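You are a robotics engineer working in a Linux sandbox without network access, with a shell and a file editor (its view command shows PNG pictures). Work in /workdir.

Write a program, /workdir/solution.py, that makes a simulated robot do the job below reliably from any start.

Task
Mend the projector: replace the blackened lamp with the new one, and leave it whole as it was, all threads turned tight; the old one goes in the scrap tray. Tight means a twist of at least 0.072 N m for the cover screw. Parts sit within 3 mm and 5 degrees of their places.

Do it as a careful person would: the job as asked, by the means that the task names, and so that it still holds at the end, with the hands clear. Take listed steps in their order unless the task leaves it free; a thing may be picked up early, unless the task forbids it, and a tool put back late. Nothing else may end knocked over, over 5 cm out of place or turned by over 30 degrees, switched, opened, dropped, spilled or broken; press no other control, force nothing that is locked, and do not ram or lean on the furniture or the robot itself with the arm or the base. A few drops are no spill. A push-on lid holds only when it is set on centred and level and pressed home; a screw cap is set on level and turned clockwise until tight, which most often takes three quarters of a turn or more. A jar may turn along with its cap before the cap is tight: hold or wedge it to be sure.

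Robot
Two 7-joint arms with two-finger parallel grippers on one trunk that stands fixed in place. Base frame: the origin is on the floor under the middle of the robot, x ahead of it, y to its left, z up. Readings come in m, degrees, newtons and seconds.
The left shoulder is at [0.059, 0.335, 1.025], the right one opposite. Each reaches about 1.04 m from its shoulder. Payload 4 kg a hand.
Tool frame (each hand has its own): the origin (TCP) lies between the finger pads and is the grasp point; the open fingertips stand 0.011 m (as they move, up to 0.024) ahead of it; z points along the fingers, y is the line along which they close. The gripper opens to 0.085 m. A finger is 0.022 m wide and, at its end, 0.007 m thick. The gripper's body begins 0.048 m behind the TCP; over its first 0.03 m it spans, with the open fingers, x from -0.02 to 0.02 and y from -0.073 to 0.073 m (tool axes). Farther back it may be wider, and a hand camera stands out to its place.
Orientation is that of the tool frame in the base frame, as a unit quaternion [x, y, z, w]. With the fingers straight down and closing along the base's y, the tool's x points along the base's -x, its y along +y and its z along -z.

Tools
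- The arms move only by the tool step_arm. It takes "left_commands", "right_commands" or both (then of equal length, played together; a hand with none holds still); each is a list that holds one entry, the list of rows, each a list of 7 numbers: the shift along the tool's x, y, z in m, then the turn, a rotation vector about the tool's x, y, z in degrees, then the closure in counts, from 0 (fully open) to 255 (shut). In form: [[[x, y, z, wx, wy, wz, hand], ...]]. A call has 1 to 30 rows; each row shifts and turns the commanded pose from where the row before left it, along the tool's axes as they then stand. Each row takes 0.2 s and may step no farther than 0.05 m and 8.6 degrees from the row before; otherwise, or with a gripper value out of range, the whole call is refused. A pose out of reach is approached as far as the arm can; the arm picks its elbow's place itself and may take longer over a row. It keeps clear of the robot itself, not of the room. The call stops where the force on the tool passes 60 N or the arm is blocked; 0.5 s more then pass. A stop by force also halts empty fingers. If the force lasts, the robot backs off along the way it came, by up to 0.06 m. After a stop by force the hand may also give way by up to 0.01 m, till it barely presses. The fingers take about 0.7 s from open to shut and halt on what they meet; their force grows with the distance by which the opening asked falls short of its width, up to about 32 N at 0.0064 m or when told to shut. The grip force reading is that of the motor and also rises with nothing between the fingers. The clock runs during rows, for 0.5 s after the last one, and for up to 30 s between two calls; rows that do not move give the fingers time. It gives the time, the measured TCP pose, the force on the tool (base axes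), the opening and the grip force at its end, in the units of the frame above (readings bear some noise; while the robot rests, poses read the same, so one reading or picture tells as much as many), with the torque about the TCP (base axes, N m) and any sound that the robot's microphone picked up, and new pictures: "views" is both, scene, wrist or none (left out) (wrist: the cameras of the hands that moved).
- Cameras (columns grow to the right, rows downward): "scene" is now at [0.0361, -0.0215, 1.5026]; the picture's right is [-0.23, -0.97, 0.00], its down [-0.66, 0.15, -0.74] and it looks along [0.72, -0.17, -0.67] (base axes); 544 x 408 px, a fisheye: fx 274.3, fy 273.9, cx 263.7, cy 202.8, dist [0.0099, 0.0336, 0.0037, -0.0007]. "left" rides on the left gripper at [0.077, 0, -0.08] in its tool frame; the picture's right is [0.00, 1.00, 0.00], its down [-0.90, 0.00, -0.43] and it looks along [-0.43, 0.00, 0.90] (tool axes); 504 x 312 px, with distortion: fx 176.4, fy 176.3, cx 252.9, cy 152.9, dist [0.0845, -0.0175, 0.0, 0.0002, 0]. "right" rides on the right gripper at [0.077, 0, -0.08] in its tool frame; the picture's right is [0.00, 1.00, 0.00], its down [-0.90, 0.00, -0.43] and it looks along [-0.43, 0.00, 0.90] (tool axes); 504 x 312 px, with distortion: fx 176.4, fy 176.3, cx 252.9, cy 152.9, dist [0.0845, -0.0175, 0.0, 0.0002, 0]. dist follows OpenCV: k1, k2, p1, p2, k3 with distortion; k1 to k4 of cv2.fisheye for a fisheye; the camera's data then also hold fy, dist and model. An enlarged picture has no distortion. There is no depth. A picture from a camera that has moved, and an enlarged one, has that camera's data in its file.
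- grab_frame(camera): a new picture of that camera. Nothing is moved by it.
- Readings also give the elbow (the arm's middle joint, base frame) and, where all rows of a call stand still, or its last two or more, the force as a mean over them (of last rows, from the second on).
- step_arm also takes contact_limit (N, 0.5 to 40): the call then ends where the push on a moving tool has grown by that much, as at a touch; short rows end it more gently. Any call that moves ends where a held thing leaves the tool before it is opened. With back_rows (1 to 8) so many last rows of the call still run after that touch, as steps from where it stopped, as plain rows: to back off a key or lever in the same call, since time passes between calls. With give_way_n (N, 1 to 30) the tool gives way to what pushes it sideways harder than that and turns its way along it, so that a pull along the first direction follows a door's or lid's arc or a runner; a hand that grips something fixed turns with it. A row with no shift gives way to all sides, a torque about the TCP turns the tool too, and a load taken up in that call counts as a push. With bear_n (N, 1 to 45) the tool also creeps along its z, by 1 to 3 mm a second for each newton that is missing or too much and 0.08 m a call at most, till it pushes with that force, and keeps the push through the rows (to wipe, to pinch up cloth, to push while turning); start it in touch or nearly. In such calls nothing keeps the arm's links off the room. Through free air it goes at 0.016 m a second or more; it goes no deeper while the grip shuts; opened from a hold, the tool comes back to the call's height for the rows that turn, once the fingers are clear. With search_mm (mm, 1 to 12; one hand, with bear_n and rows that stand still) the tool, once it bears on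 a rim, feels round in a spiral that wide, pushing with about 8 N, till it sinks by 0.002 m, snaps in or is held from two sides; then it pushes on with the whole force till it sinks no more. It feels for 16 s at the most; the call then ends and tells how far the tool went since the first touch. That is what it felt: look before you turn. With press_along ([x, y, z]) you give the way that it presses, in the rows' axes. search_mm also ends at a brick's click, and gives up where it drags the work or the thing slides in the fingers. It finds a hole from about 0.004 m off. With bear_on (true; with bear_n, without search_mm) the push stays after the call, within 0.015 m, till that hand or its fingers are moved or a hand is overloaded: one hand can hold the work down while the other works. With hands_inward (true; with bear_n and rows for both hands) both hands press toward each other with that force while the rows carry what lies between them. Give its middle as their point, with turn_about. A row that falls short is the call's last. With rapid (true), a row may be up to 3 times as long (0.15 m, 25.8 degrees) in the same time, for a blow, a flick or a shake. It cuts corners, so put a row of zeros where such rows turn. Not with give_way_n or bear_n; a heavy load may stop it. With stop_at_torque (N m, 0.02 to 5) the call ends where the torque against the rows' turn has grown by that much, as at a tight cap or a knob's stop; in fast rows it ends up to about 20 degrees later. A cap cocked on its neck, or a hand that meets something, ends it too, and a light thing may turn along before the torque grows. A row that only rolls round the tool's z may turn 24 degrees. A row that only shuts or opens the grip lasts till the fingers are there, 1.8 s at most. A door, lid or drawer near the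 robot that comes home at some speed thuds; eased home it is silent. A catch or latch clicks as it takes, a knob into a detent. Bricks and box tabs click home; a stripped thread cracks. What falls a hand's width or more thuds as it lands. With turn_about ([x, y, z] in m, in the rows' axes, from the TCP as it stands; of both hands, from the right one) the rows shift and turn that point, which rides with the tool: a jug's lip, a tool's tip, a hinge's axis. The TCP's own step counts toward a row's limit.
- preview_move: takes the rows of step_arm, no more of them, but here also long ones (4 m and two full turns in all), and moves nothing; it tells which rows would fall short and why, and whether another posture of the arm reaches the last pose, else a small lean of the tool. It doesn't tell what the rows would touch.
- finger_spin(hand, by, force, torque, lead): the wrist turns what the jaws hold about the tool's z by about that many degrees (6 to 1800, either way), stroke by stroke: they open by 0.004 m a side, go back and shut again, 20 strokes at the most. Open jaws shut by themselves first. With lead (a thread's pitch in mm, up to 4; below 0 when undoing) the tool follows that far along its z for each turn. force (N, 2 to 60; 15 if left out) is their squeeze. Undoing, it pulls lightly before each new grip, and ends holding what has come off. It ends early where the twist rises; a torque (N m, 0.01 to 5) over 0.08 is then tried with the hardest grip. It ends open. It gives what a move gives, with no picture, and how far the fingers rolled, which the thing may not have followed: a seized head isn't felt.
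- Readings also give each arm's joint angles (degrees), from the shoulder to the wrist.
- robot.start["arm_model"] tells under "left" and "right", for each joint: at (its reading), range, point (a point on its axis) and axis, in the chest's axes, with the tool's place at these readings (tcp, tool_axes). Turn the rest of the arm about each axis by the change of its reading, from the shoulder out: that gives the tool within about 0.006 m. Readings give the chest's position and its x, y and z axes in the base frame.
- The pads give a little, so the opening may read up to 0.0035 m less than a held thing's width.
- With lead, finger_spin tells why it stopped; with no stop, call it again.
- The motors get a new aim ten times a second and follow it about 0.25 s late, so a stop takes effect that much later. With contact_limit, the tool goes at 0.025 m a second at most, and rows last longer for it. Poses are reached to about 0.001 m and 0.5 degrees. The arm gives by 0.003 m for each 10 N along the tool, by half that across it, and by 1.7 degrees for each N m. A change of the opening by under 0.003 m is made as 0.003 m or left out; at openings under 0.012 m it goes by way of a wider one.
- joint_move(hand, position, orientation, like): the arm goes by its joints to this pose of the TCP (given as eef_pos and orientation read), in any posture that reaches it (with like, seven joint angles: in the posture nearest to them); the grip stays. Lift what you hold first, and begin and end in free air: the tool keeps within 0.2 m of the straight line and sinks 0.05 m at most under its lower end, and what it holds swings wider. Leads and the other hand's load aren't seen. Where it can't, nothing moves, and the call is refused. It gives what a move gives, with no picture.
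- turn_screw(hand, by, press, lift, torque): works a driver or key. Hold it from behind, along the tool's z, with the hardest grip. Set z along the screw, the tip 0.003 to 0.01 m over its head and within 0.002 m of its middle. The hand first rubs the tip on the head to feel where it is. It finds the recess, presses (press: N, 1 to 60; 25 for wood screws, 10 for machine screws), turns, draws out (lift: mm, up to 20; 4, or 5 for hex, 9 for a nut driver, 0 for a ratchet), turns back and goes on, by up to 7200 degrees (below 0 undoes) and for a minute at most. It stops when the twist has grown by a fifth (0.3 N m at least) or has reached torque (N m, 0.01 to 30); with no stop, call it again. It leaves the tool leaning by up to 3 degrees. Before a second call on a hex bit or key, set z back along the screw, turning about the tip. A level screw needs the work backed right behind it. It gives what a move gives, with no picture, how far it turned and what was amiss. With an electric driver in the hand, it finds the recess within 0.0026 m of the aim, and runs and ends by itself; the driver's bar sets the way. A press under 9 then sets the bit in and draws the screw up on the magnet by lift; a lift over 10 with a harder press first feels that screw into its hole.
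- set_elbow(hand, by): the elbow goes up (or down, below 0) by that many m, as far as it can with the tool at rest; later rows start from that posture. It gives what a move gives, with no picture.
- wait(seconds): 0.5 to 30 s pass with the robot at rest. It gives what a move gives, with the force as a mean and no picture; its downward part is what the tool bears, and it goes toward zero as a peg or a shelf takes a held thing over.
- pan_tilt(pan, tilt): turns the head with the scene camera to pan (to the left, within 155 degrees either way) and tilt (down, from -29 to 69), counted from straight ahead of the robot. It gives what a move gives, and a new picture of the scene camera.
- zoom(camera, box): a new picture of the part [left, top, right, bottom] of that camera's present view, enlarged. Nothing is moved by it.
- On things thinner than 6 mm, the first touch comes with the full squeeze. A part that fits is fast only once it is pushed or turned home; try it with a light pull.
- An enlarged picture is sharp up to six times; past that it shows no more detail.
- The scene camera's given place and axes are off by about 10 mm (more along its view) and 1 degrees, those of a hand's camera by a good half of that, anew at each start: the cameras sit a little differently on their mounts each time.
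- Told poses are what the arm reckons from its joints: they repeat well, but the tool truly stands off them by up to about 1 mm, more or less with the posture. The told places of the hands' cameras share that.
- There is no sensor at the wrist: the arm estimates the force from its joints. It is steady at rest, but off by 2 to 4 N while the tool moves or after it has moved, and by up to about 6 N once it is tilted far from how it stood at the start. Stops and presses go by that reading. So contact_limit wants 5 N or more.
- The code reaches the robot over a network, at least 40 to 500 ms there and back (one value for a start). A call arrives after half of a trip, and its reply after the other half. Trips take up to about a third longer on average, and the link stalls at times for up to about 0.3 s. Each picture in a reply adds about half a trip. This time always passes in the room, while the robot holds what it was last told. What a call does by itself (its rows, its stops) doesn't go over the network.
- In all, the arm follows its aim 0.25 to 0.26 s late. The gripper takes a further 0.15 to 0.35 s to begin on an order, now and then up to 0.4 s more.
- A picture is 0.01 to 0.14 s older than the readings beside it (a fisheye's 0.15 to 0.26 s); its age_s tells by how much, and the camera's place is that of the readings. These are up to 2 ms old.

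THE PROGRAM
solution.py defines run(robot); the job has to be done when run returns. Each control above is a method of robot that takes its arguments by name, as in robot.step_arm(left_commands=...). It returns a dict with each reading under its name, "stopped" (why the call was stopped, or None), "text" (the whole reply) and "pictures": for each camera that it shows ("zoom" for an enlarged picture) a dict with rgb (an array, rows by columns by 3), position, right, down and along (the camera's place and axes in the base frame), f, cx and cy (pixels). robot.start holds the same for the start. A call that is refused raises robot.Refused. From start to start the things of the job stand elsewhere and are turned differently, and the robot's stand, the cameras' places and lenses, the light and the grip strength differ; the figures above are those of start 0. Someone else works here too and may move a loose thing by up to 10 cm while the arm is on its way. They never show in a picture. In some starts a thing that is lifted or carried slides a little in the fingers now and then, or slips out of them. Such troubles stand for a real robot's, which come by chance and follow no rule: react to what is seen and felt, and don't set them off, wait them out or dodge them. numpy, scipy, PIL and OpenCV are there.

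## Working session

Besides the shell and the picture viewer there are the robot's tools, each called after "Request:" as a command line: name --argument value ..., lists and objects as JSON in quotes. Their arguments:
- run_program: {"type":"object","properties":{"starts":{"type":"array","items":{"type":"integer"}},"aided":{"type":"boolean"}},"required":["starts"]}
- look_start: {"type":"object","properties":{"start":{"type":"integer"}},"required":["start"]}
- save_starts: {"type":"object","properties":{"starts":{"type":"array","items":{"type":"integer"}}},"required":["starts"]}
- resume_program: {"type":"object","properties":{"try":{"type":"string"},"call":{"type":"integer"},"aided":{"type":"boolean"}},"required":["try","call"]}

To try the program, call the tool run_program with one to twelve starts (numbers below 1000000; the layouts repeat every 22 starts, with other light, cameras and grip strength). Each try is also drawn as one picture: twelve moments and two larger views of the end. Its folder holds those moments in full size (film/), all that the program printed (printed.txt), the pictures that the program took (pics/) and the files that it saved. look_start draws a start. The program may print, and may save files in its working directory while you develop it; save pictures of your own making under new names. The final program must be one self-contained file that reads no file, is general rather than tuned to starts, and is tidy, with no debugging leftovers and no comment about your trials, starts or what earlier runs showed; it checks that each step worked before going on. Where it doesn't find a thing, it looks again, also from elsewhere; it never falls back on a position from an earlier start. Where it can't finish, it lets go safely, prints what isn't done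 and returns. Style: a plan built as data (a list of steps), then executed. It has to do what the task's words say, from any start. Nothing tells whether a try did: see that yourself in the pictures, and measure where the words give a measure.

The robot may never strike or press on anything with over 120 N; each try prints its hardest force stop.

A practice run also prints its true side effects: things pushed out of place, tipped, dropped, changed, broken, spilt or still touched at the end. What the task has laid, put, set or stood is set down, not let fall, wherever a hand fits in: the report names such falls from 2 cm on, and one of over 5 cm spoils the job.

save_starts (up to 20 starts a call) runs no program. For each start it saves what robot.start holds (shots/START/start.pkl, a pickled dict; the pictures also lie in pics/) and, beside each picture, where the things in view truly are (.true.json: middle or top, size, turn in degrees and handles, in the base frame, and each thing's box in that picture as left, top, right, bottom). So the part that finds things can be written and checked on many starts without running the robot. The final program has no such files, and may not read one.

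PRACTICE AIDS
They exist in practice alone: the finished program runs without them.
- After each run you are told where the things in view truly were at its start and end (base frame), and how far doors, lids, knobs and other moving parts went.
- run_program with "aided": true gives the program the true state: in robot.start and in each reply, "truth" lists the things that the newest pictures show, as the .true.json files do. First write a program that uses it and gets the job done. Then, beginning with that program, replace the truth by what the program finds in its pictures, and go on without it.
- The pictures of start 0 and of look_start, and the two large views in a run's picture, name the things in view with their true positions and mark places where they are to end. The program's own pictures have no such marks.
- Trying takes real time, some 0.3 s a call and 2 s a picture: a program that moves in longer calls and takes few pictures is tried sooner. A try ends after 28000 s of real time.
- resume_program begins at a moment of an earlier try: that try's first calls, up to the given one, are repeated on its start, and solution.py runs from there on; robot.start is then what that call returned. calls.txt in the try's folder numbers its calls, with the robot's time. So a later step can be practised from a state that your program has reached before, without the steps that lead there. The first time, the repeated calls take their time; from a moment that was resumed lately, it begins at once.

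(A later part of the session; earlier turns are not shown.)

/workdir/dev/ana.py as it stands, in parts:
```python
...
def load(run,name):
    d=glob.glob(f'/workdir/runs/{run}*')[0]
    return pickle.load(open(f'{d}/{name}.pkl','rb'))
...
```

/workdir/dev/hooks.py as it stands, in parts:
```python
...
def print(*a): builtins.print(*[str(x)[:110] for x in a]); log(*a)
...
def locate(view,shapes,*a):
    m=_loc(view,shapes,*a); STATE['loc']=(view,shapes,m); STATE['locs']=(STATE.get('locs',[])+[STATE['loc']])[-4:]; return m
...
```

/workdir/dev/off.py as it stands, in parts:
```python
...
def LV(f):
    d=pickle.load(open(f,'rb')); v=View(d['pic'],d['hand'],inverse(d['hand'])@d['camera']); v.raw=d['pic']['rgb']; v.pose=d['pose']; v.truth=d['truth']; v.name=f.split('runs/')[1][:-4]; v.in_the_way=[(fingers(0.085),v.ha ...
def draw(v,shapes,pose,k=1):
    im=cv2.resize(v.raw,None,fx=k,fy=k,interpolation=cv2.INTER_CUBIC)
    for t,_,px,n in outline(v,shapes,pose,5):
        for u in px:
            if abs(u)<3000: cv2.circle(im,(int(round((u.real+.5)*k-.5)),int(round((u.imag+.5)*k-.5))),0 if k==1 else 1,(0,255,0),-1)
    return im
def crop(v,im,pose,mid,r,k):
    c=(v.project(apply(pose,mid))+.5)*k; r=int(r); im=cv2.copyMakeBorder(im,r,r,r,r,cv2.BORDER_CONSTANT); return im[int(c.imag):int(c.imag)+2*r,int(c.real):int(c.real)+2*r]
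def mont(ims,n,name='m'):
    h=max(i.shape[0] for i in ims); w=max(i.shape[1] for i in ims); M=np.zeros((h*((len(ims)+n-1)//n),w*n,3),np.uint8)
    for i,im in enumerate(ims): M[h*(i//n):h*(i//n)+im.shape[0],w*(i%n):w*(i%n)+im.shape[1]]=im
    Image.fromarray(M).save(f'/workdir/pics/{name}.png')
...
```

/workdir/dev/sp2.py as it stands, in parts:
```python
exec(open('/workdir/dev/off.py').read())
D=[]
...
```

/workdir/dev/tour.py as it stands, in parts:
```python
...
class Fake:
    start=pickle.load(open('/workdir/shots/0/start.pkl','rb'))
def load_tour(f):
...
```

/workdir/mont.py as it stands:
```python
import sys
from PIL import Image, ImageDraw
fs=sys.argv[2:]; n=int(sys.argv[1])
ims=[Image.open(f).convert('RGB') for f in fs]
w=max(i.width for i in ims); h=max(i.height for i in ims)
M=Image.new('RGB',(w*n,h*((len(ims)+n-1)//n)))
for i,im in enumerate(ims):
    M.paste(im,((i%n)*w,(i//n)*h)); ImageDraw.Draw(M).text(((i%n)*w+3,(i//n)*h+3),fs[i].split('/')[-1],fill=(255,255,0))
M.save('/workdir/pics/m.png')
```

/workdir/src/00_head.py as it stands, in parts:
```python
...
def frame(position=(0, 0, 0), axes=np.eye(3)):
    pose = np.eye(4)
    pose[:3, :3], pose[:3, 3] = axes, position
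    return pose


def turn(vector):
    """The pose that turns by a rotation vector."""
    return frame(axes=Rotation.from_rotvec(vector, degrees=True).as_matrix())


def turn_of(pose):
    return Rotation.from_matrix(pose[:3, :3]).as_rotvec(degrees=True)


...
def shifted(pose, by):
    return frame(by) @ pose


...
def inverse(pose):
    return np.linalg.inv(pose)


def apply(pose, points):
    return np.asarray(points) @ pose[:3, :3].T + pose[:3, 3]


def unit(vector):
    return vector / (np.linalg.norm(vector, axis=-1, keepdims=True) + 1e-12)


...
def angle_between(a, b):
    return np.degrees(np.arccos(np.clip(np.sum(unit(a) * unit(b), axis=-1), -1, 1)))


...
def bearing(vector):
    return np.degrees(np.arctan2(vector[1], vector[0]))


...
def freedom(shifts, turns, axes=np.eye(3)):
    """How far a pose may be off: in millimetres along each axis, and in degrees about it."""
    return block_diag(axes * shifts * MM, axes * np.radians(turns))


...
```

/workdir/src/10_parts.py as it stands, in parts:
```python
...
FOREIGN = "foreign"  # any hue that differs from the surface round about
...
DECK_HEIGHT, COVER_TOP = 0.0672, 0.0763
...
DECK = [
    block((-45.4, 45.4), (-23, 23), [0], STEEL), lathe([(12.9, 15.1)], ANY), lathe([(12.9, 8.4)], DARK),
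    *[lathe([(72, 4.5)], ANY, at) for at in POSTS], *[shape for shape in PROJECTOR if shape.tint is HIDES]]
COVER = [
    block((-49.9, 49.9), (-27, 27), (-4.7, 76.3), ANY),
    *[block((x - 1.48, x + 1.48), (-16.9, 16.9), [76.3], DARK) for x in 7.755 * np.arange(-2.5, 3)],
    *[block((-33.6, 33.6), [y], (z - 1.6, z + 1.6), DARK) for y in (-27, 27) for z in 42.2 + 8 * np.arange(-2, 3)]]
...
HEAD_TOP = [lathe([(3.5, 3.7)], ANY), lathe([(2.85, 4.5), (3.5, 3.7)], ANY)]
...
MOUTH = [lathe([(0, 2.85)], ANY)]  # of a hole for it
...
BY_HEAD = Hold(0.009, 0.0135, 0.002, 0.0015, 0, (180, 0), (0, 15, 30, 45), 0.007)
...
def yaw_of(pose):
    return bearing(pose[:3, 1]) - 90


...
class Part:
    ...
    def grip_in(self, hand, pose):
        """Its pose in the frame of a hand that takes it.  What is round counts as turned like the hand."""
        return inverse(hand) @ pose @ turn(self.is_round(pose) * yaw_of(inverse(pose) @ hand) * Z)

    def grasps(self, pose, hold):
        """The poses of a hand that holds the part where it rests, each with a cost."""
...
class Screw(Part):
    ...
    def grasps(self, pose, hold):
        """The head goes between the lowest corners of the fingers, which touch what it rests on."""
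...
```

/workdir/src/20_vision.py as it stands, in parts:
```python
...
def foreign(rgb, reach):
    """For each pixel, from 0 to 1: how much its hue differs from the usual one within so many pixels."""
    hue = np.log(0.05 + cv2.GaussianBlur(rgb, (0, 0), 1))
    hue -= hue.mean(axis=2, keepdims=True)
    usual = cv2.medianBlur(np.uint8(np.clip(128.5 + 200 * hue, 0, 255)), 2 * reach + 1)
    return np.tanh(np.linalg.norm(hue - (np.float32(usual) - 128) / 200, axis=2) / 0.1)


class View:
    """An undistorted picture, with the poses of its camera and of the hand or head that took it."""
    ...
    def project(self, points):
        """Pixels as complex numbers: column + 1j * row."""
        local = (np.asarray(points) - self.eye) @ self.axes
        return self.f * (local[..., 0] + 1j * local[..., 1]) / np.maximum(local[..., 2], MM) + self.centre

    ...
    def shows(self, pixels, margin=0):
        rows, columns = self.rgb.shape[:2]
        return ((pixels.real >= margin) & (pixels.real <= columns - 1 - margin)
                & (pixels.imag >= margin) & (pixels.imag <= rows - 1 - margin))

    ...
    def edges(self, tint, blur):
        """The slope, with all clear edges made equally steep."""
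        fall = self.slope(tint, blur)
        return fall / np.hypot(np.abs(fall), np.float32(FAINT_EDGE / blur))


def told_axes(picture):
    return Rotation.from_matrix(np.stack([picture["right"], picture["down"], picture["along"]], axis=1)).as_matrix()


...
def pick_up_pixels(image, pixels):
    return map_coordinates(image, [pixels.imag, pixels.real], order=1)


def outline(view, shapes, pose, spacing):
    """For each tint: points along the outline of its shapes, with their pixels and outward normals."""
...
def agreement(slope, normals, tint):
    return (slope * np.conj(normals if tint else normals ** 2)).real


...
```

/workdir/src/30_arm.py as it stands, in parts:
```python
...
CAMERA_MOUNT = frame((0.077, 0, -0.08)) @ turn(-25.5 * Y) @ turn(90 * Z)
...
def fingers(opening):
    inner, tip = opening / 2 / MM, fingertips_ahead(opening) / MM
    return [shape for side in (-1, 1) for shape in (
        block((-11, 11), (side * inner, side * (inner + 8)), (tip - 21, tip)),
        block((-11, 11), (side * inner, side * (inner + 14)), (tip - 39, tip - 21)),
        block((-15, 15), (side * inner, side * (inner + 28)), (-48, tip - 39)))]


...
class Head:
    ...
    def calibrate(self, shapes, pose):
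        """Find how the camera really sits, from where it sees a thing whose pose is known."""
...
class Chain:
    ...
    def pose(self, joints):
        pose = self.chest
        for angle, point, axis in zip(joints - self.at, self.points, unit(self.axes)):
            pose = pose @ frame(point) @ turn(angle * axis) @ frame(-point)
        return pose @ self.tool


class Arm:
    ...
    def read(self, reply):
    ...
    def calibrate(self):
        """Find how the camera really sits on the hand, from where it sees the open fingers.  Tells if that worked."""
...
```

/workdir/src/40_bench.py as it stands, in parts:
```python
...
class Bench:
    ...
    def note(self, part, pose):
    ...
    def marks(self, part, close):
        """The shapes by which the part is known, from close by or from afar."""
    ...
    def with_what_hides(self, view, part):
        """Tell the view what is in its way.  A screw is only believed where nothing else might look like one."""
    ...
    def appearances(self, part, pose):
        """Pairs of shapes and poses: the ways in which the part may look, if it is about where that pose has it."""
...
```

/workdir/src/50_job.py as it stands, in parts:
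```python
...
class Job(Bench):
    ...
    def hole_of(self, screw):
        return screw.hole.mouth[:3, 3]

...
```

```bash
cd /workdir && P=runs/078_start207/pics; python3 mont.py 3 $P/{539,624,639,644,645,659,660,662,663,688,689,1563}_zoom.png 2>&1 | tail -1
```

```text
(no output)
```

View /workdir/pics/m.png

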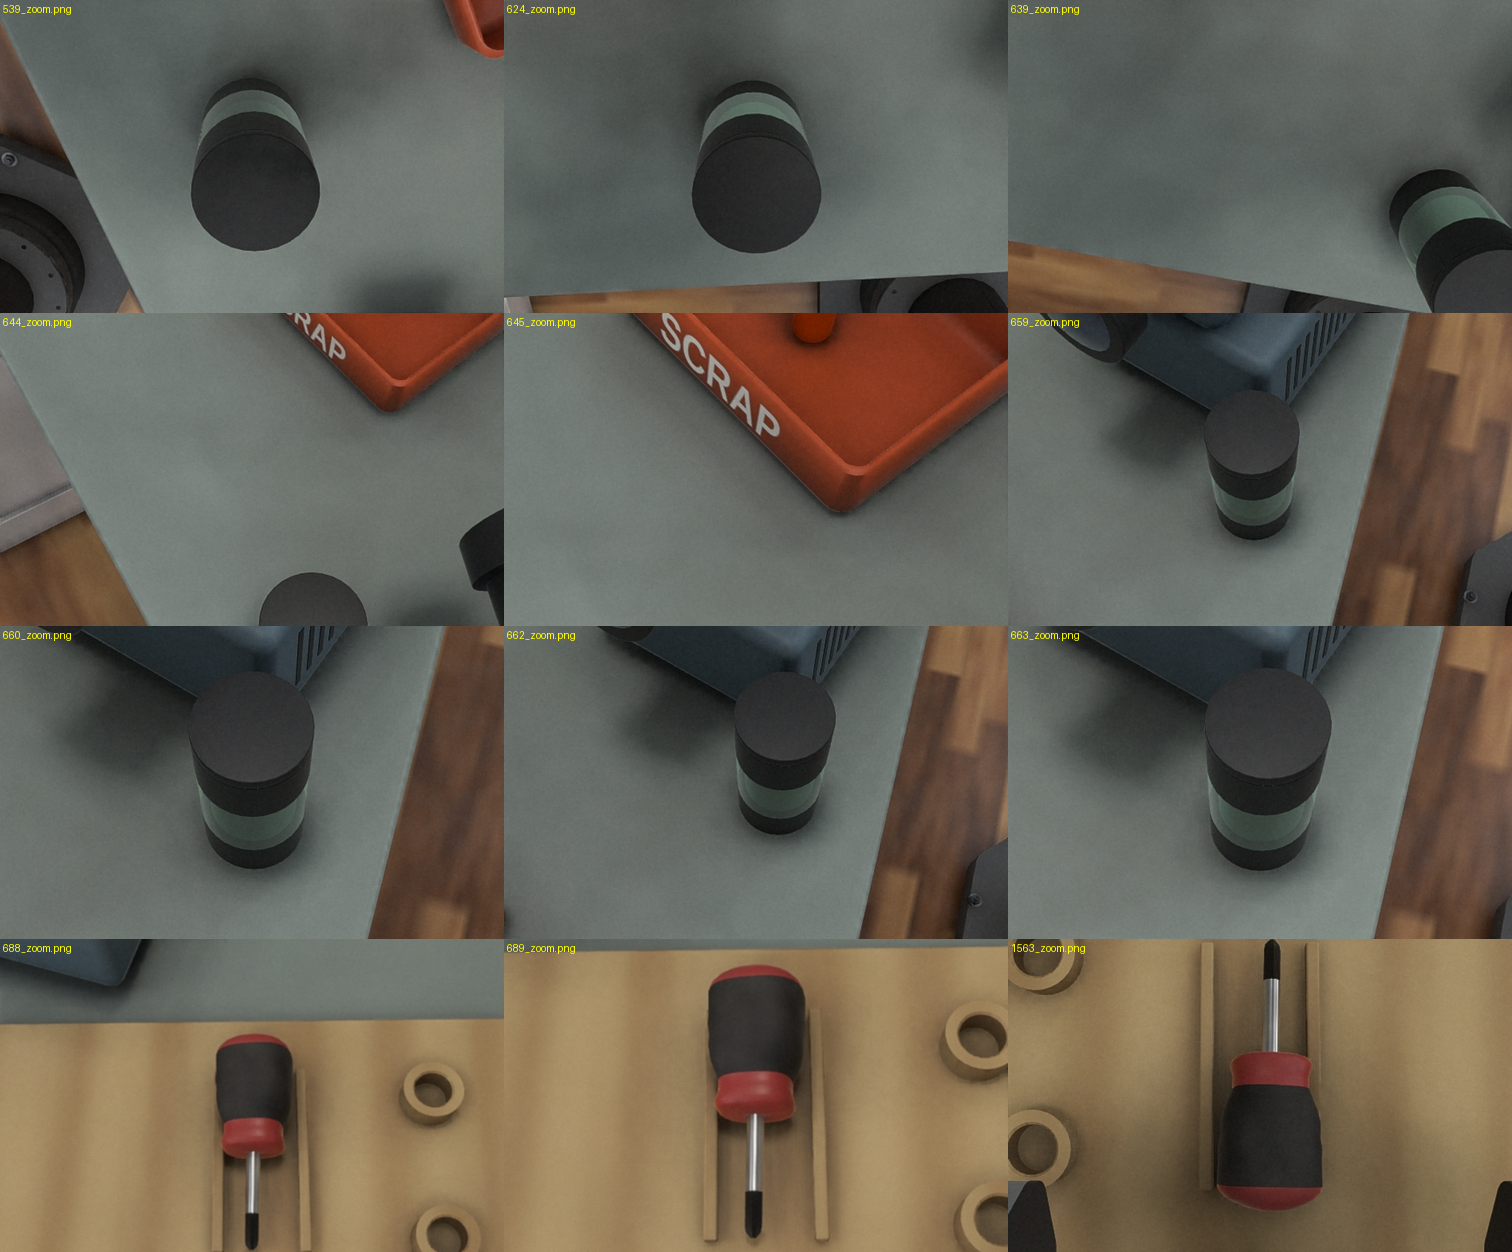

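```bash
cd /workdir && cat dev/off.py | head -40; sed -n 1,22p runs/078_start209/calls.txt | tr '\n' ';'; ls runs/078_start209/pics | sort -n | sed -n 1,30p | tr '\n' ' '; cat runs/078_start209/pics/000_right.json
```

```text
import sys,glob,pickle,time
for f in sorted(glob.glob('/workdir/src/[0123]*.py')): exec(compile(open(f).read(),f,'exec'))
from PIL import Image
np.set_printoptions(precision=4,suppress=True,linewidth=160)
def LV(f):
    d=pickle.load(open(f,'rb')); v=View(d['pic'],d['hand'],inverse(d['hand'])@d['camera']); v.raw=d['pic']['rgb']; v.pose=d['pose']; v.truth=d['truth']; v.name=f.split('runs/')[1][:-4]; v.in_the_way=[(fingers(0.085),v.hand)]; return v
def draw(v,shapes,pose,k=1):
    im=cv2.resize(v.raw,None,fx=k,fy=k,interpolation=cv2.INTER_CUBIC)
    for t,_,px,n in outline(v,shapes,pose,5):
        for u in px:
            if abs(u)<3000: cv2.circle(im,(int(round((u.real+.5)*k-.5)),int(round((u.imag+.5)*k-.5))),0 if k==1 else 1,(0,255,0),-1)
    return im
def crop(v,im,pose,mid,r,k):
    c=(v.project(apply(pose,mid))+.5)*k; r=int(r); im=cv2.copyMakeBorder(im,r,r,r,r,cv2.BORDER_CONSTANT); return im[int(c.imag):int(c.imag)+2*r,int(c.real):int(c.real)+2*r]
def mont(ims,n,name='m'):
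    h=max(i.shape[0] for i in ims); w=max(i.shape[1] for i in ims); M=np.zeros((h*((len(ims)+n-1)//n),w*n,3),np.uint8)
    for i,im in enumerate(ims): M[h*(i//n):h*(i//n)+im.shape[0],w*(i%n):w*(i%n)+im.shape[1]]=im
    Image.fromarray(M).save(f'/workdir/pics/{name}.png')
def true_lamp(v,name='lamp'):
    t=v.truth.get(name)
    if not t: return None
    t=t[0]
    if t['tilt']<10: return frame(np.array(t['centre'])-.0285*Z)
def tune(make,g,views,poses,slack,steps=(.6,.3,.15)):
    g=np.array(g,float)
    def sc(g,poses):
        t=0
        for v,P in zip(views,poses):
            for tint,_,px,n in outline(v,make(g),P,2):
                ok=v.shows(px,2); s=agreement(pick_up_pixels(v.slope(tint,1.2),px),n,tint)[ok]; t+=np.sqrt(np.maximum(s,0)).mean()*ok.sum()**.5 if ok.any() else 0
        return t
    for st in steps:
        poses=[fit([v],make(g),P,slack).pose for v,P in zip(views,poses)]; b=sc(g,poses)
        for _ in range(3):
          for i in range(len(g)):
            for d in(st,-st):
                h=g.copy(); h[i]+=d; s=sc(h,poses)
                if s>b: b,g=s,h; break
    return g,poses
1 2.2 s step_arm;2 3.2 s step_arm;3 6.3 s step_arm;4 7.3 s step_arm;5 7.5 s zoom;6 7.6 s zoom;7 7.8 s zoom;8 8.2 s zoom;9 8.4 s zoom;10 8.6 s zoom;11 9.9 s pan_tilt;12 10.1 s zoom;13 10.3 s zoom;14 10.5 s zoom;15 10.7 s zoom;16 14.0 s pan_tilt;17 14.2 s zoom;18 14.4 s zoom;19 14.6 s zoom;20 14.7 s zoom;21 35.7 s step_arm;22 37.5 s step_arm;000_left.json 000_left.png 000_right.json 000_right.png 000_scene.json 000_scene.png 006_zoom.json 006_zoom.png 007_zoom.json 007_zoom.png 008_zoom.json 008_zoom.png 009_zoom.json 009_zoom.png 010_zoom.json 010_zoom.png 011_zoom.json 011_zoom.png 012_scene.json 012_scene.png 013_zoom.json 013_zoom.png 014_zoom.json 014_zoom.png 015_zoom.json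 015_zoom.png 016_zoom.json 016_zoom.png 017_scene.json 017_scene.png {"position": [0.3739, -0.0868, 1.2023], "right": [-0.0003, 1.0, -0.0], "down": [0.9024, 0.0004, 0.431], "along": [0.431, 0.0001, -0.9024], "f": 176.4, "cx": 252.9, "cy": 152.9, "fy": 176.3, "dist": [0.0845, -0.0175, 0.0, 0.0002, 0], "model": "radial", "age_s": 0.026}
```

```bash
cd /workdir && cat > dev/fin.py <<'E'
# offline use of the pictures of a run of the final build
import sys,glob,pickle,time,json,re
for f in sorted(glob.glob('/workdir/src/[0-5]*.py')): exec(compile(open(f).read(),f,'exec'))
from PIL import Image
np.set_printoptions(precision=4,suppress=True,linewidth=160)
src=open('/workdir/dev/off.py').read(); exec(src[src.index('def LV'):])
class R:
    start=pickle.load(open('/workdir/shots/0/start.pkl','rb'))
    class Refused(Exception): pass
def PV(d,n,mount=CAMERA_MOUNT,opening=.085):
    f='/workdir/runs/%s/pics/%03d_zoom'%(d,n); p=json.load(open(f+'.json')); p['rgb']=np.asarray(Image.open(f+'.png').convert('RGB'))
    hand=frame(p['position'],told_axes(p))@inverse(CAMERA_MOUNT)
    v=View(p,hand,mount); v.raw=p['rgb']; v.in_the_way=[(fingers(opening),hand)]; v.name='%s/%d'%(d,n); return v
def mounts(d):
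    ns=[int(re.findall(r'(\d+)_zoom',f)[0]) for f in sorted(glob.glob('/workdir/runs/%s/pics/0[0-9][0-9]_zoom.png'%d))][:6]; out=[]
    for k in (0,3):
        a=Arm(R,'left',1); q=[PV(d,n) for n in ns[k:k+3]]; a.picture=lambda *x:q.pop(0); a.open_to=lambda o:0; ok=a.calibrate(); out.append(a.mount)
    return out
E
cat > /tmp/t1.py <<'E'
exec(open('/workdir/dev/fin.py').read())
d='078_start209'; M=mounts(d); job=Job(R)
P=frame([.609,.021,.8072])@turn(-100.5*Z)
v=PV(d,859,M[1]); m=locate(v,DECK+COVER,[P],.02,job.projector.slack); print(m.score,m.pose[:3,3],yaw_of(m.pose))
job.note(job.projector,m.pose); job.note(job.pegs,frame([.671,-.204,.76])@turn(-92*Z)@frame([.0722,.085,0]))
s=job.screws[1]; s.socket=None; s.pose=None; print(job.hole_of(s))
ims=[]
for n in (860,953,954,1234,1235,1425,1426,1563,1564,1772,1773,2138,2139,2248,2249):
    v=job.with_what_hides(PV(d,n,M[1]),s); g=frame(job.hole_of(s)+[-.006,0,.004])
    ms=[(locate(v,sh,ps,.012,s.slack),sh) for sh,ps in job.appearances(s,g)]
    m,sh=ms[0]
    det=[('%s %.2f'%('F' if t is FOREIGN else 'L',agreement(pick_up_pixels(v.edges(t,1.2),px),nn,t).mean())) for t,_,px,nn in outline(v,sh,m.pose,3)]
    v2=PV(d,n,M[1]); m2=locate(v2,sh,job.appearances(s,g)[0][1],.012,s.slack)
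    print(n,[round(x.score,2) for x,_ in ms],m.pose[:3,3],'%.0f'%bearing(m.pose[:3,2]),det,'unmasked %.2f'%m2.score)
    im=draw(v,sh,m.pose,2); fo=cv2.resize(np.uint8(255*foreign(v.rgb,75)*v.heeded),None,fx=2,fy=2)
    ims+= [crop(v,im,g,0*Z,120,2),crop(v,np.dstack([fo]*3),g,0*Z,120,2)]
mont(ims,6)
E
python3 /tmp/t1.py
```

```text
0.9843820283455397 [0.608  0.021  0.8078] -100.46795708339044
[0.5999 0.0596 0.8841]
860 [0.44, 0.21, 0.32] [0.593  0.0714 0.8883] 64 ['F 0.47', 'L 0.39'] unmasked 0.45
953 [0.44, 0.28, 0.32] [0.5857 0.0665 0.8883] -35 ['F 0.61', 'L 0.19'] unmasked 0.44
954 [0.41, 0.28, 0.33] [0.5877 0.0666 0.8883] 70 ['F 0.39', 'L 0.45'] unmasked 0.41
1234 [0.63, 0.34, 0.26] [0.5946 0.0621 0.8883] 55 ['F 0.67', 'L 0.56'] unmasked 0.63
1235 [0.5, 0.35, 0.31] [0.593  0.0716 0.8883] 49 ['F 0.61', 'L 0.32'] unmasked 0.49
1425 [0.53, 0.36, 0.3] [0.5876 0.0658 0.8883] -180 ['F 0.62', 'L 0.39'] unmasked 0.53
1426 [0.44, 0.39, 0.33] [0.5865 0.0637 0.8883] 76 ['F 0.62', 'L 0.17'] unmasked 0.44
1563 [0.46, 0.18, 0.31] [0.5877 0.0656 0.8883] 65 ['F 0.53', 'L 0.37'] unmasked 0.46
1564 [0.49, 0.29, 0.31] [0.5883 0.0668 0.8883] 171 ['F 0.55', 'L 0.39'] unmasked 0.49
1772 [0.46, 0.35, 0.32] [0.5872 0.0635 0.8883] 66 ['F 0.67', 'L 0.13'] unmasked 0.46
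1773 [0.43, 0.32, 0.31] [0.5865 0.0637 0.8883] 79 ['F 0.61', 'L 0.15'] unmasked 0.43
2138 [0.49, 0.44, 0.36] [0.5887 0.0665 0.8883] -180 ['F 0.60', 'L 0.32'] unmasked 0.49
2139 [0.51, 0.39, 0.36] [0.5882 0.0664 0.8883] 64 ['F 0.57', 'L 0.40'] unmasked 0.51
2248 [0.46, 0.35, 0.29] [0.5931 0.0718 0.8883] 59 ['F 0.60', 'L 0.26'] unmasked 0.67
2249 [0.45, 0.36, 0.26] [0.5923 0.0725 0.8883] 72 ['F 0.44', 'L 0.46'] unmasked 0.72
```

View /workdir/pics/m.png

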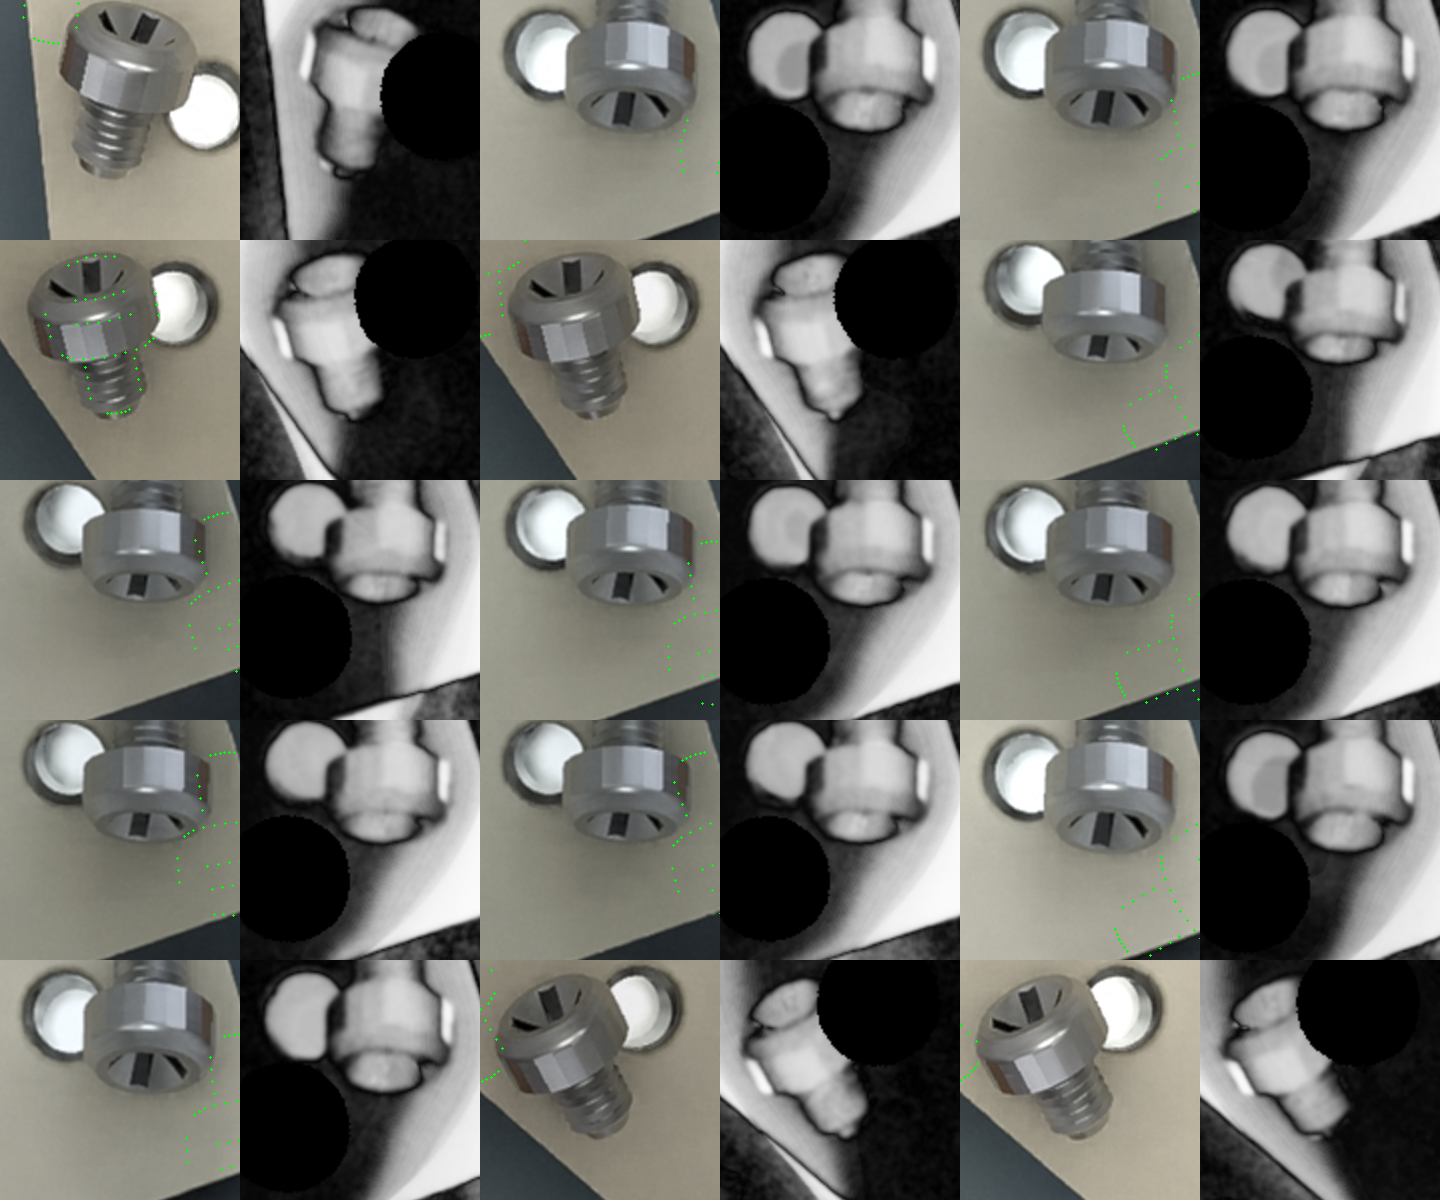

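```bash
cd /workdir && ls dev; cat > /tmp/t2.py <<'E'
exec(open('/workdir/dev/fin.py').read())
ims=[]
for d,n in [('078_start209',848),('078_start209',711),('078_start209',724),('078_start201',853),('078_start202',804),('078_start203',803),('078_start204',951),('078_start207',1930),('078_start207',1969),('078_start207',1995),('078_start204',712),('078_start202',391)]:
    v=PV(d,n); c=v.project(apply(v.hand,[-.007,0,.023])); k=1500/v.f
    im=cv2.resize(v.raw,None,fx=k,fy=k,interpolation=cv2.INTER_CUBIC); im=crop(v,im,v.hand,np.array([-.007,0,.023]),190,k).copy(); cv2.putText(im,v.name,(5,15),0,.5,(255,255,0)); cv2.drawMarker(im,(190,190),(0,255,0)); ims.append(im)
mont(ims,4)
E
python3 /tmp/t2.py
```

```text
ana.py
b1.py
b2.py
b3.py
b4.py
b5.py
b6.py
b7.py
b8.py
b9.py
ba.py
base.py
c1.py
c10.py
c11.py
c12.py
c13.py
c14.py
c2.py
c3.py
c4.py
c5.py
c6.py
c7.py
c8.py
c9.py
ca.py
cal0.npy
cal028.pkl
cb.py
cc.py
cd.py
cr1.py
drv.py
e1.py
e10.py
e11.py
e12.py
e13.py
e14.py
e15.py
e16.py
e17.py
e18.py
e19.py
e2.py
e20.py
e21.py
e3.py
e4.py
e5.py
e6.py
e7.py
e8.py
e9.py
ed.py
fin.py
fing.npz
fing.py
g1.py
g2.py
h1.py
h2.py
h3.py
hd.py
hd2.py
hd3.py
hooks.py
kin.py
lay.pkl
mod.py
nu1.py
off.py
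p1.py
p2.py
p2lib.py
p3.py
q1.py
s1.py
slips.py
sp1.py
sp2.py
sp3.py
sp4.py
t1.py
t2.py
t3.py
t4.py
t5.py
td.py
tour.py
w1.py
w2.py
x1.py
x10.py
x11.py
x12.py
x13.py
x14.py
x2.py
x3.py
x4.py
x5.py
x6.py
x7.py
x8.py
x9.py
y1.py
y2.py
y3.py
z1.py
z2.py
z3.py
z4.py
z5.py
z6.py
z8.py
```

View /workdir/pics/m.png

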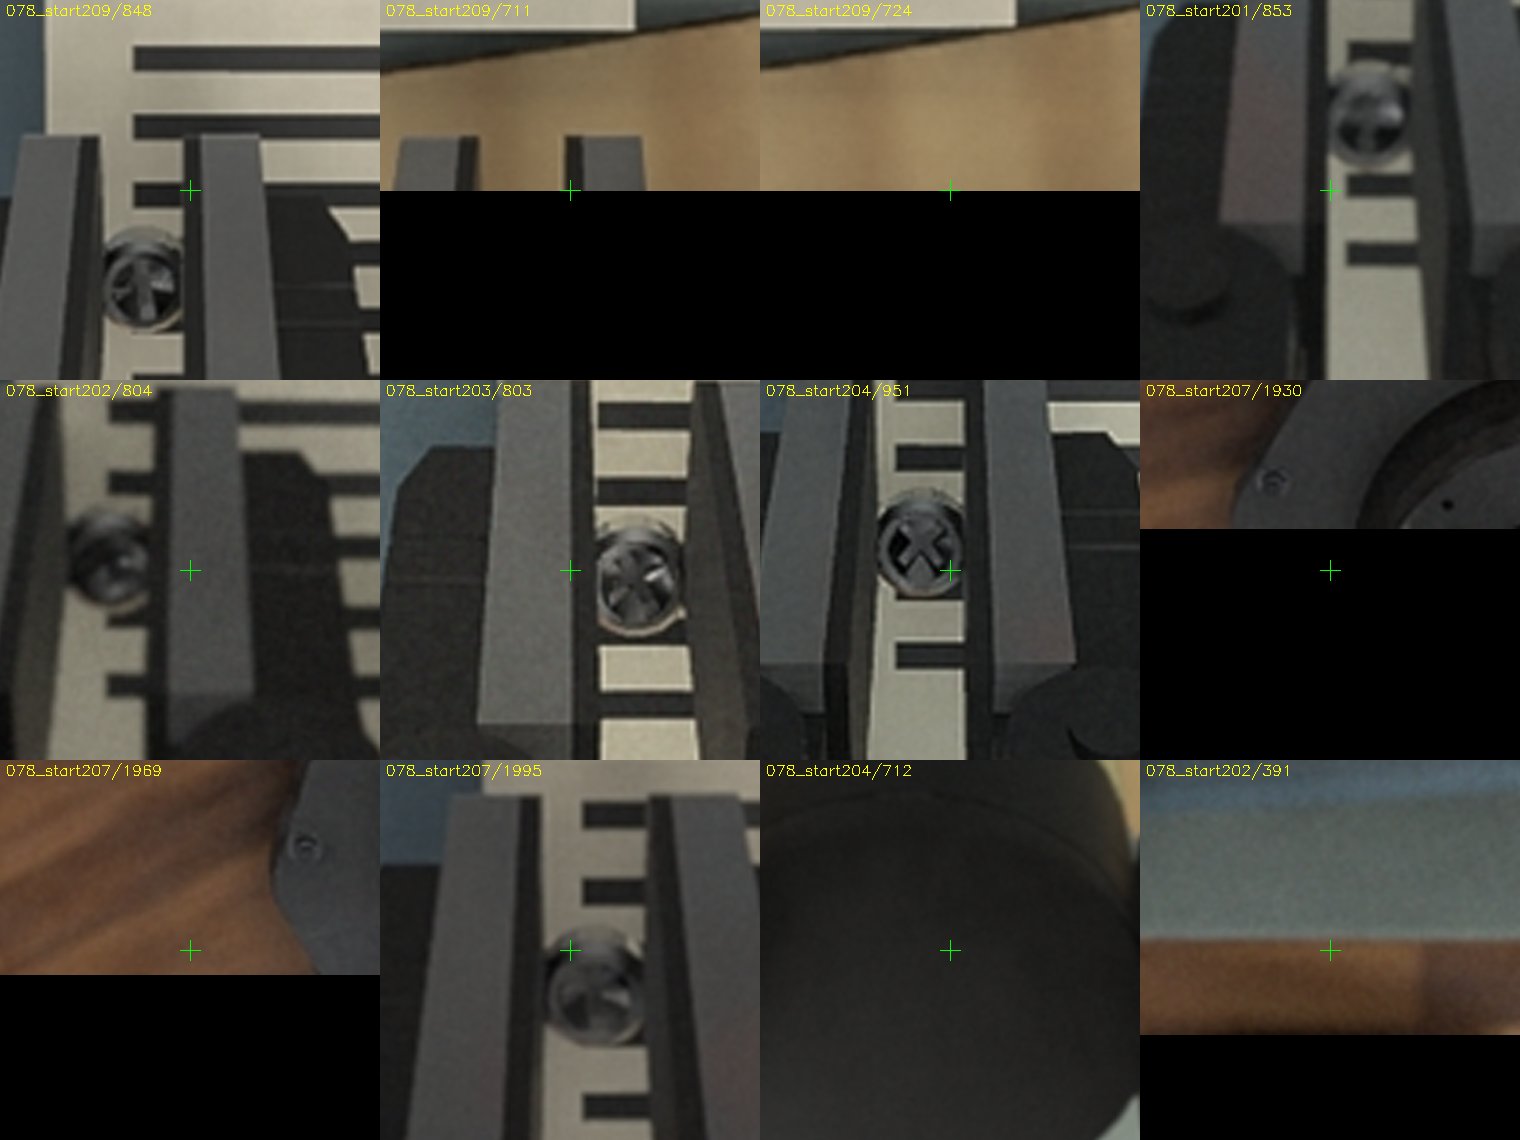

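```bash
cd /workdir && cat > /tmp/t3.py <<'E'
exec(open('/workdir/dev/fin.py').read())
job=Job(R); s=job.screws[0]; ims=[]
for st in range(201,213):
    d='078_start%d'%st; M=mounts(d)
    fs=sorted(glob.glob('/workdir/runs/%s/pics/*_zoom.json'%d),key=lambda f:int(re.findall(r'(\d+)_zoom',f)[0]))
    J={int(re.findall(r'(\d+)_zoom',f)[0]):json.load(open(f)) for f in fs}
    for n,j in J.items():
        k=J.get(n+1)
        if not(k and 350<j['f']<600 and k['f']>1000 and n-1 not in J): continue
        v=PV(d,n); tilt=angle_between(v.hand[:3,2],-Z)
        if not (12<tilt<42 and .90<v.hand[2,3]<.96): continue
        best_=None
        for i in (0,1):
            v=PV(d,n,M[i]); v.in_the_way=[]
            s.socket=s.peg; P=frame()
            hand=min((h for c,h in s.grasps(P,BY_HEAD)),key=lambda h:abs(angle_between(h[:3,2],-Z)-tilt))
            grip=s.grip_in(hand,P); pose=v.hand@grip
            if not v.shows(v.project(pose[:3,3]),10): continue
            g=v.raw.mean(axis=2); px=v.project(apply(v.hand,[[0,y,.01] for y in(-.008,.008)]))
            if not v.shows(px,2).all(): continue
            dk=pick_up_pixels(g,px).max()
            m=locate(v,HEAD_TOP,[pose],.005,lambda _:freedom((1,1,0),(0,0,0)))
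            e=((inverse(v.hand)@m.pose)[:3,3]-grip[:3,3])*1000; off=(m.pose-pose)[:3,3]@unit(v.hand[:3,0]*[1,1,0])*1000
            if dk<110 and (best_ is None or abs(e[1])<abs(best_[1][1])): best_=(m,e,off,v,pose,i)
        if best_:
            m,e,off,v,pose,i=best_; print(st,n,'arm',i,'tilt %.0f score %.2f along %.1f side %.1f'%(tilt,m.score,off,e[1]))
            im=crop(v,draw(v,HEAD_TOP,pose,3),pose,0*Z,100,3).copy(); cv2.putText(im,'%d/%d'%(st,n),(5,15),0,.5,(255,255,0)); ims.append(im)
mont(ims,7)
E
python3 /tmp/t3.py
```

```text
201 853 arm 1 tilt 20 score 0.24 along 0.9 side -1.2
201 865 arm 0 tilt 20 score 0.14 along -0.1 side 0.0
202 391 arm 0 tilt 20 score 0.15 along 3.7 side 4.6
202 804 arm 1 tilt 21 score 0.39 along -0.1 side 0.8
203 803 arm 1 tilt 20 score 0.43 along -1.0 side -0.7
204 951 arm 1 tilt 20 score 0.42 along 5.7 side 0.0
205 297 arm 0 tilt 20 score 0.34 along 6.1 side 1.2
205 391 arm 1 tilt 20 score 0.13 along -0.3 side -1.0
205 665 arm 1 tilt 20 score 0.46 along 0.6 side 0.3
205 826 arm 1 tilt 20 score 0.40 along 0.9 side 0.1
205 837 arm 1 tilt 20 score 0.18 along -3.4 side 4.2
206 433 arm 1 tilt 20 score 0.38 along -5.0 side 0.6
206 915 arm 1 tilt 21 score 0.55 along 1.0 side -0.7
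207 341 arm 0 tilt 20 score 0.36 along 5.0 side 3.4
207 434 arm 0 tilt 20 score 0.21 along -0.8 side -0.5
207 1995 arm 0 tilt 20 score 0.48 along 0.9 side -0.8
208 553 arm 0 tilt 35 score 0.23 along -1.8 side -1.1
209 410 arm 0 tilt 20 score 0.19 along 2.9 side 2.2
209 848 arm 0 tilt 20 score 0.43 along -1.1 side -0.7
210 866 arm 1 tilt 20 score 0.50 along 5.5 side -0.3
211 433 arm 1 tilt 20 score 0.36 along -2.6 side 0.9
211 522 arm 1 tilt 20 score 0.36 along -4.7 side 2.9
211 931 arm 1 tilt 20 score 0.35 along -4.5 side 0.5
211 944 arm 1 tilt 20 score 0.19 along 2.8 side 0.4
212 298 arm 1 tilt 20 score 0.35 along 2.5 side -0.7
212 390 arm 1 tilt 20 score 0.32 along -1.9 side 2.3
212 985 arm 1 tilt 20 score 0.27 along 0.7 side -0.5
212 998 arm 0 tilt 21 score 0.20 along 4.8 side 5.6
```

View /workdir/pics/m.png

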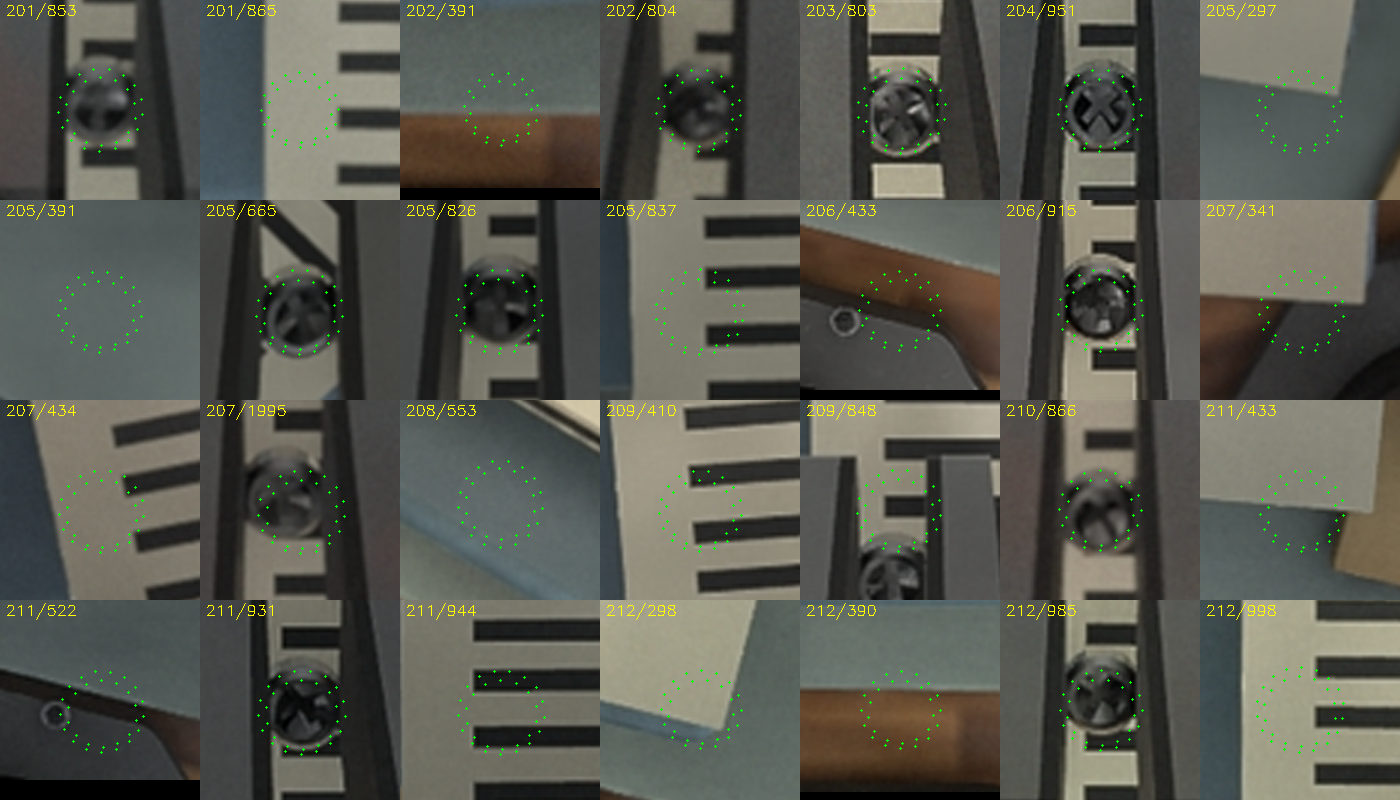

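```bash
cd /workdir && cat > /tmp/t4.py <<'E'
exec(open('/workdir/dev/fin.py').read())
job=Job(R); s=job.screws[0]; ims=[]
d='078_start209'; M=mounts(d)
for m in M: print(((inverse(CAMERA_MOUNT)@m)[:3,3]*1000).round(1),turn_of(inverse(CAMERA_MOUNT)@m).round(2))
v=PV(d,848,M[1],.009); v.in_the_way=[]; s.socket=s.peg; P=frame()
hand=min((h for c,h in s.grasps(P,BY_HEAD)),key=lambda h:abs(angle_between(h[:3,2],-Z)-20)); grip=s.grip_in(hand,P); pose=v.hand@grip
ims.append(crop(v,draw(v,HEAD_TOP,pose,3),pose,0*Z,150,3))
P=frame([.609,.021,.8072])@turn(-100.5*Z)
for n in (848,859):
    v=PV(d,n,M[1],.009); m=locate(v,DECK+COVER,[P],.02,job.projector.slack); print(n,m.score,m.pose[:3,3],yaw_of(m.pose),apply(m.pose,[-.0365,-.015,COVER_TOP])); job.note(job.projector,m.pose); ims.append(draw(v,DECK+COVER,m.pose))
    if n==848: mouth=job.screws[1].hole.mouth
v=PV(d,849,M[1],.009); m=locate(v,MOUTH,[mouth],.003,lambda _:freedom((1,1,0),(0,0,0))); print(m.score,m.pose[:3,3]); ims.append(draw(v,MOUTH,m.pose))
v=PV(d,859,M[1]); print('hand after',v.hand[:3,3], v.hand[:3,0]); h=shifted(v.hand,-0.03*(Z-unit(v.hand[:3,0]*[1,1,0]))); print('screw when let go',(h@grip)[:3,3])
v=PV(d,828,M[1]); pg=frame([.671,-.204,.76])@turn(-92*Z)@frame([.0722,.085,0])
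v=PV(d,827,M[1]); job.screws[0].socket=job.screws[0].hole; job.screws[1].socket=job.screws[1].peg; job.pegs.give=0
m=locate(v,job.marks(job.pegs,True),[pg],.02,job.pegs.slack); print('pegs',m.score,apply(m.pose,[.0226,0,0])); ims.append(draw(v,job.marks(job.pegs,True),m.pose))
v=PV(d,828,M[1]); h=locate(v,HEAD_TOP,[m.pose@frame([.0226,0,0])],.003,lambda _:freedom((1,1,0),(0,0,0))); print(h.score,h.pose[:3,3]); ims.append(draw(v,HEAD_TOP,h.pose))
mont(ims,3)
E
python3 /tmp/t4.py;  sed -n 810,858p runs/078_start209/calls.txt | tr '\n' ';'
```

```text
[ 2.8 -0.1 -6.6] [ 0.21  0.15 -0.58]
[  3.  -10.2  -7.6] [-0.1   0.49  0.03]
848 0.8306929613439019 [0.6078 0.0212 0.8081] -100.48478842120836 [0.5997 0.0598 0.8844]
859 0.9845751675608927 [0.608  0.021  0.8078] -100.46945370650154 [0.5999 0.0596 0.8841]
0.9151861663877191 [0.5996 0.0599 0.8844]
hand after [ 0.5775 -0.0103  0.9427] [0.2582 0.9506 0.1721]
screw when let go [0.5841 0.0139 0.8869]
pegs 0.8362339474202877 [ 0.751  -0.3011  0.76  ]
0.9185862265867553 [ 0.7505 -0.3019  0.76  ]
810 1336.6 s step_arm;811 1336.7 s zoom;812 1336.9 s zoom;813 1337.1 s zoom;814 1337.3 s zoom;815 1337.5 s zoom;816 1343.3 s step_arm;817 1345.2 s step_arm;818 1345.3 s zoom;819 1345.7 s zoom;820 1347.8 s step_arm;821 1349.0 s step_arm;822 1350.8 s step_arm;823 1350.9 s zoom;824 1351.3 s zoom;825 1353.5 s step_arm;826 1356.0 s step_arm;827 1358.2 s step_arm;828 1359.5 s set_elbow;829 1361.5 s step_arm;830 1363.3 s step_arm;831 1365.3 s step_arm;832 1365.5 s zoom;833 1365.8 s zoom;834 1368.2 s step_arm;835 1370.2 s step_arm;836 1372.0 s step_arm;837 1374.0 s step_arm;838 1375.9 s step_arm;839 1377.7 s step_arm;840 1377.8 s zoom;841 1378.2 s zoom;842 1380.5 s step_arm;843 1383.8 s step_arm;844 1385.0 s step_arm;845 1385.1 s zoom;846 1385.5 s zoom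;847 1387.0 s step_arm;848 1389.8 s step_arm;849 1391.6 s step_arm;850 1391.8 s zoom;851 1392.1 s zoom;852 1394.2 s step_arm;853 1396.3 s step_arm;854 1398.1 s step_arm;855 1401.1 s step_arm;856 1402.3 s step_arm;857 1402.5 s zoom;858 1402.9 s zoom;
```

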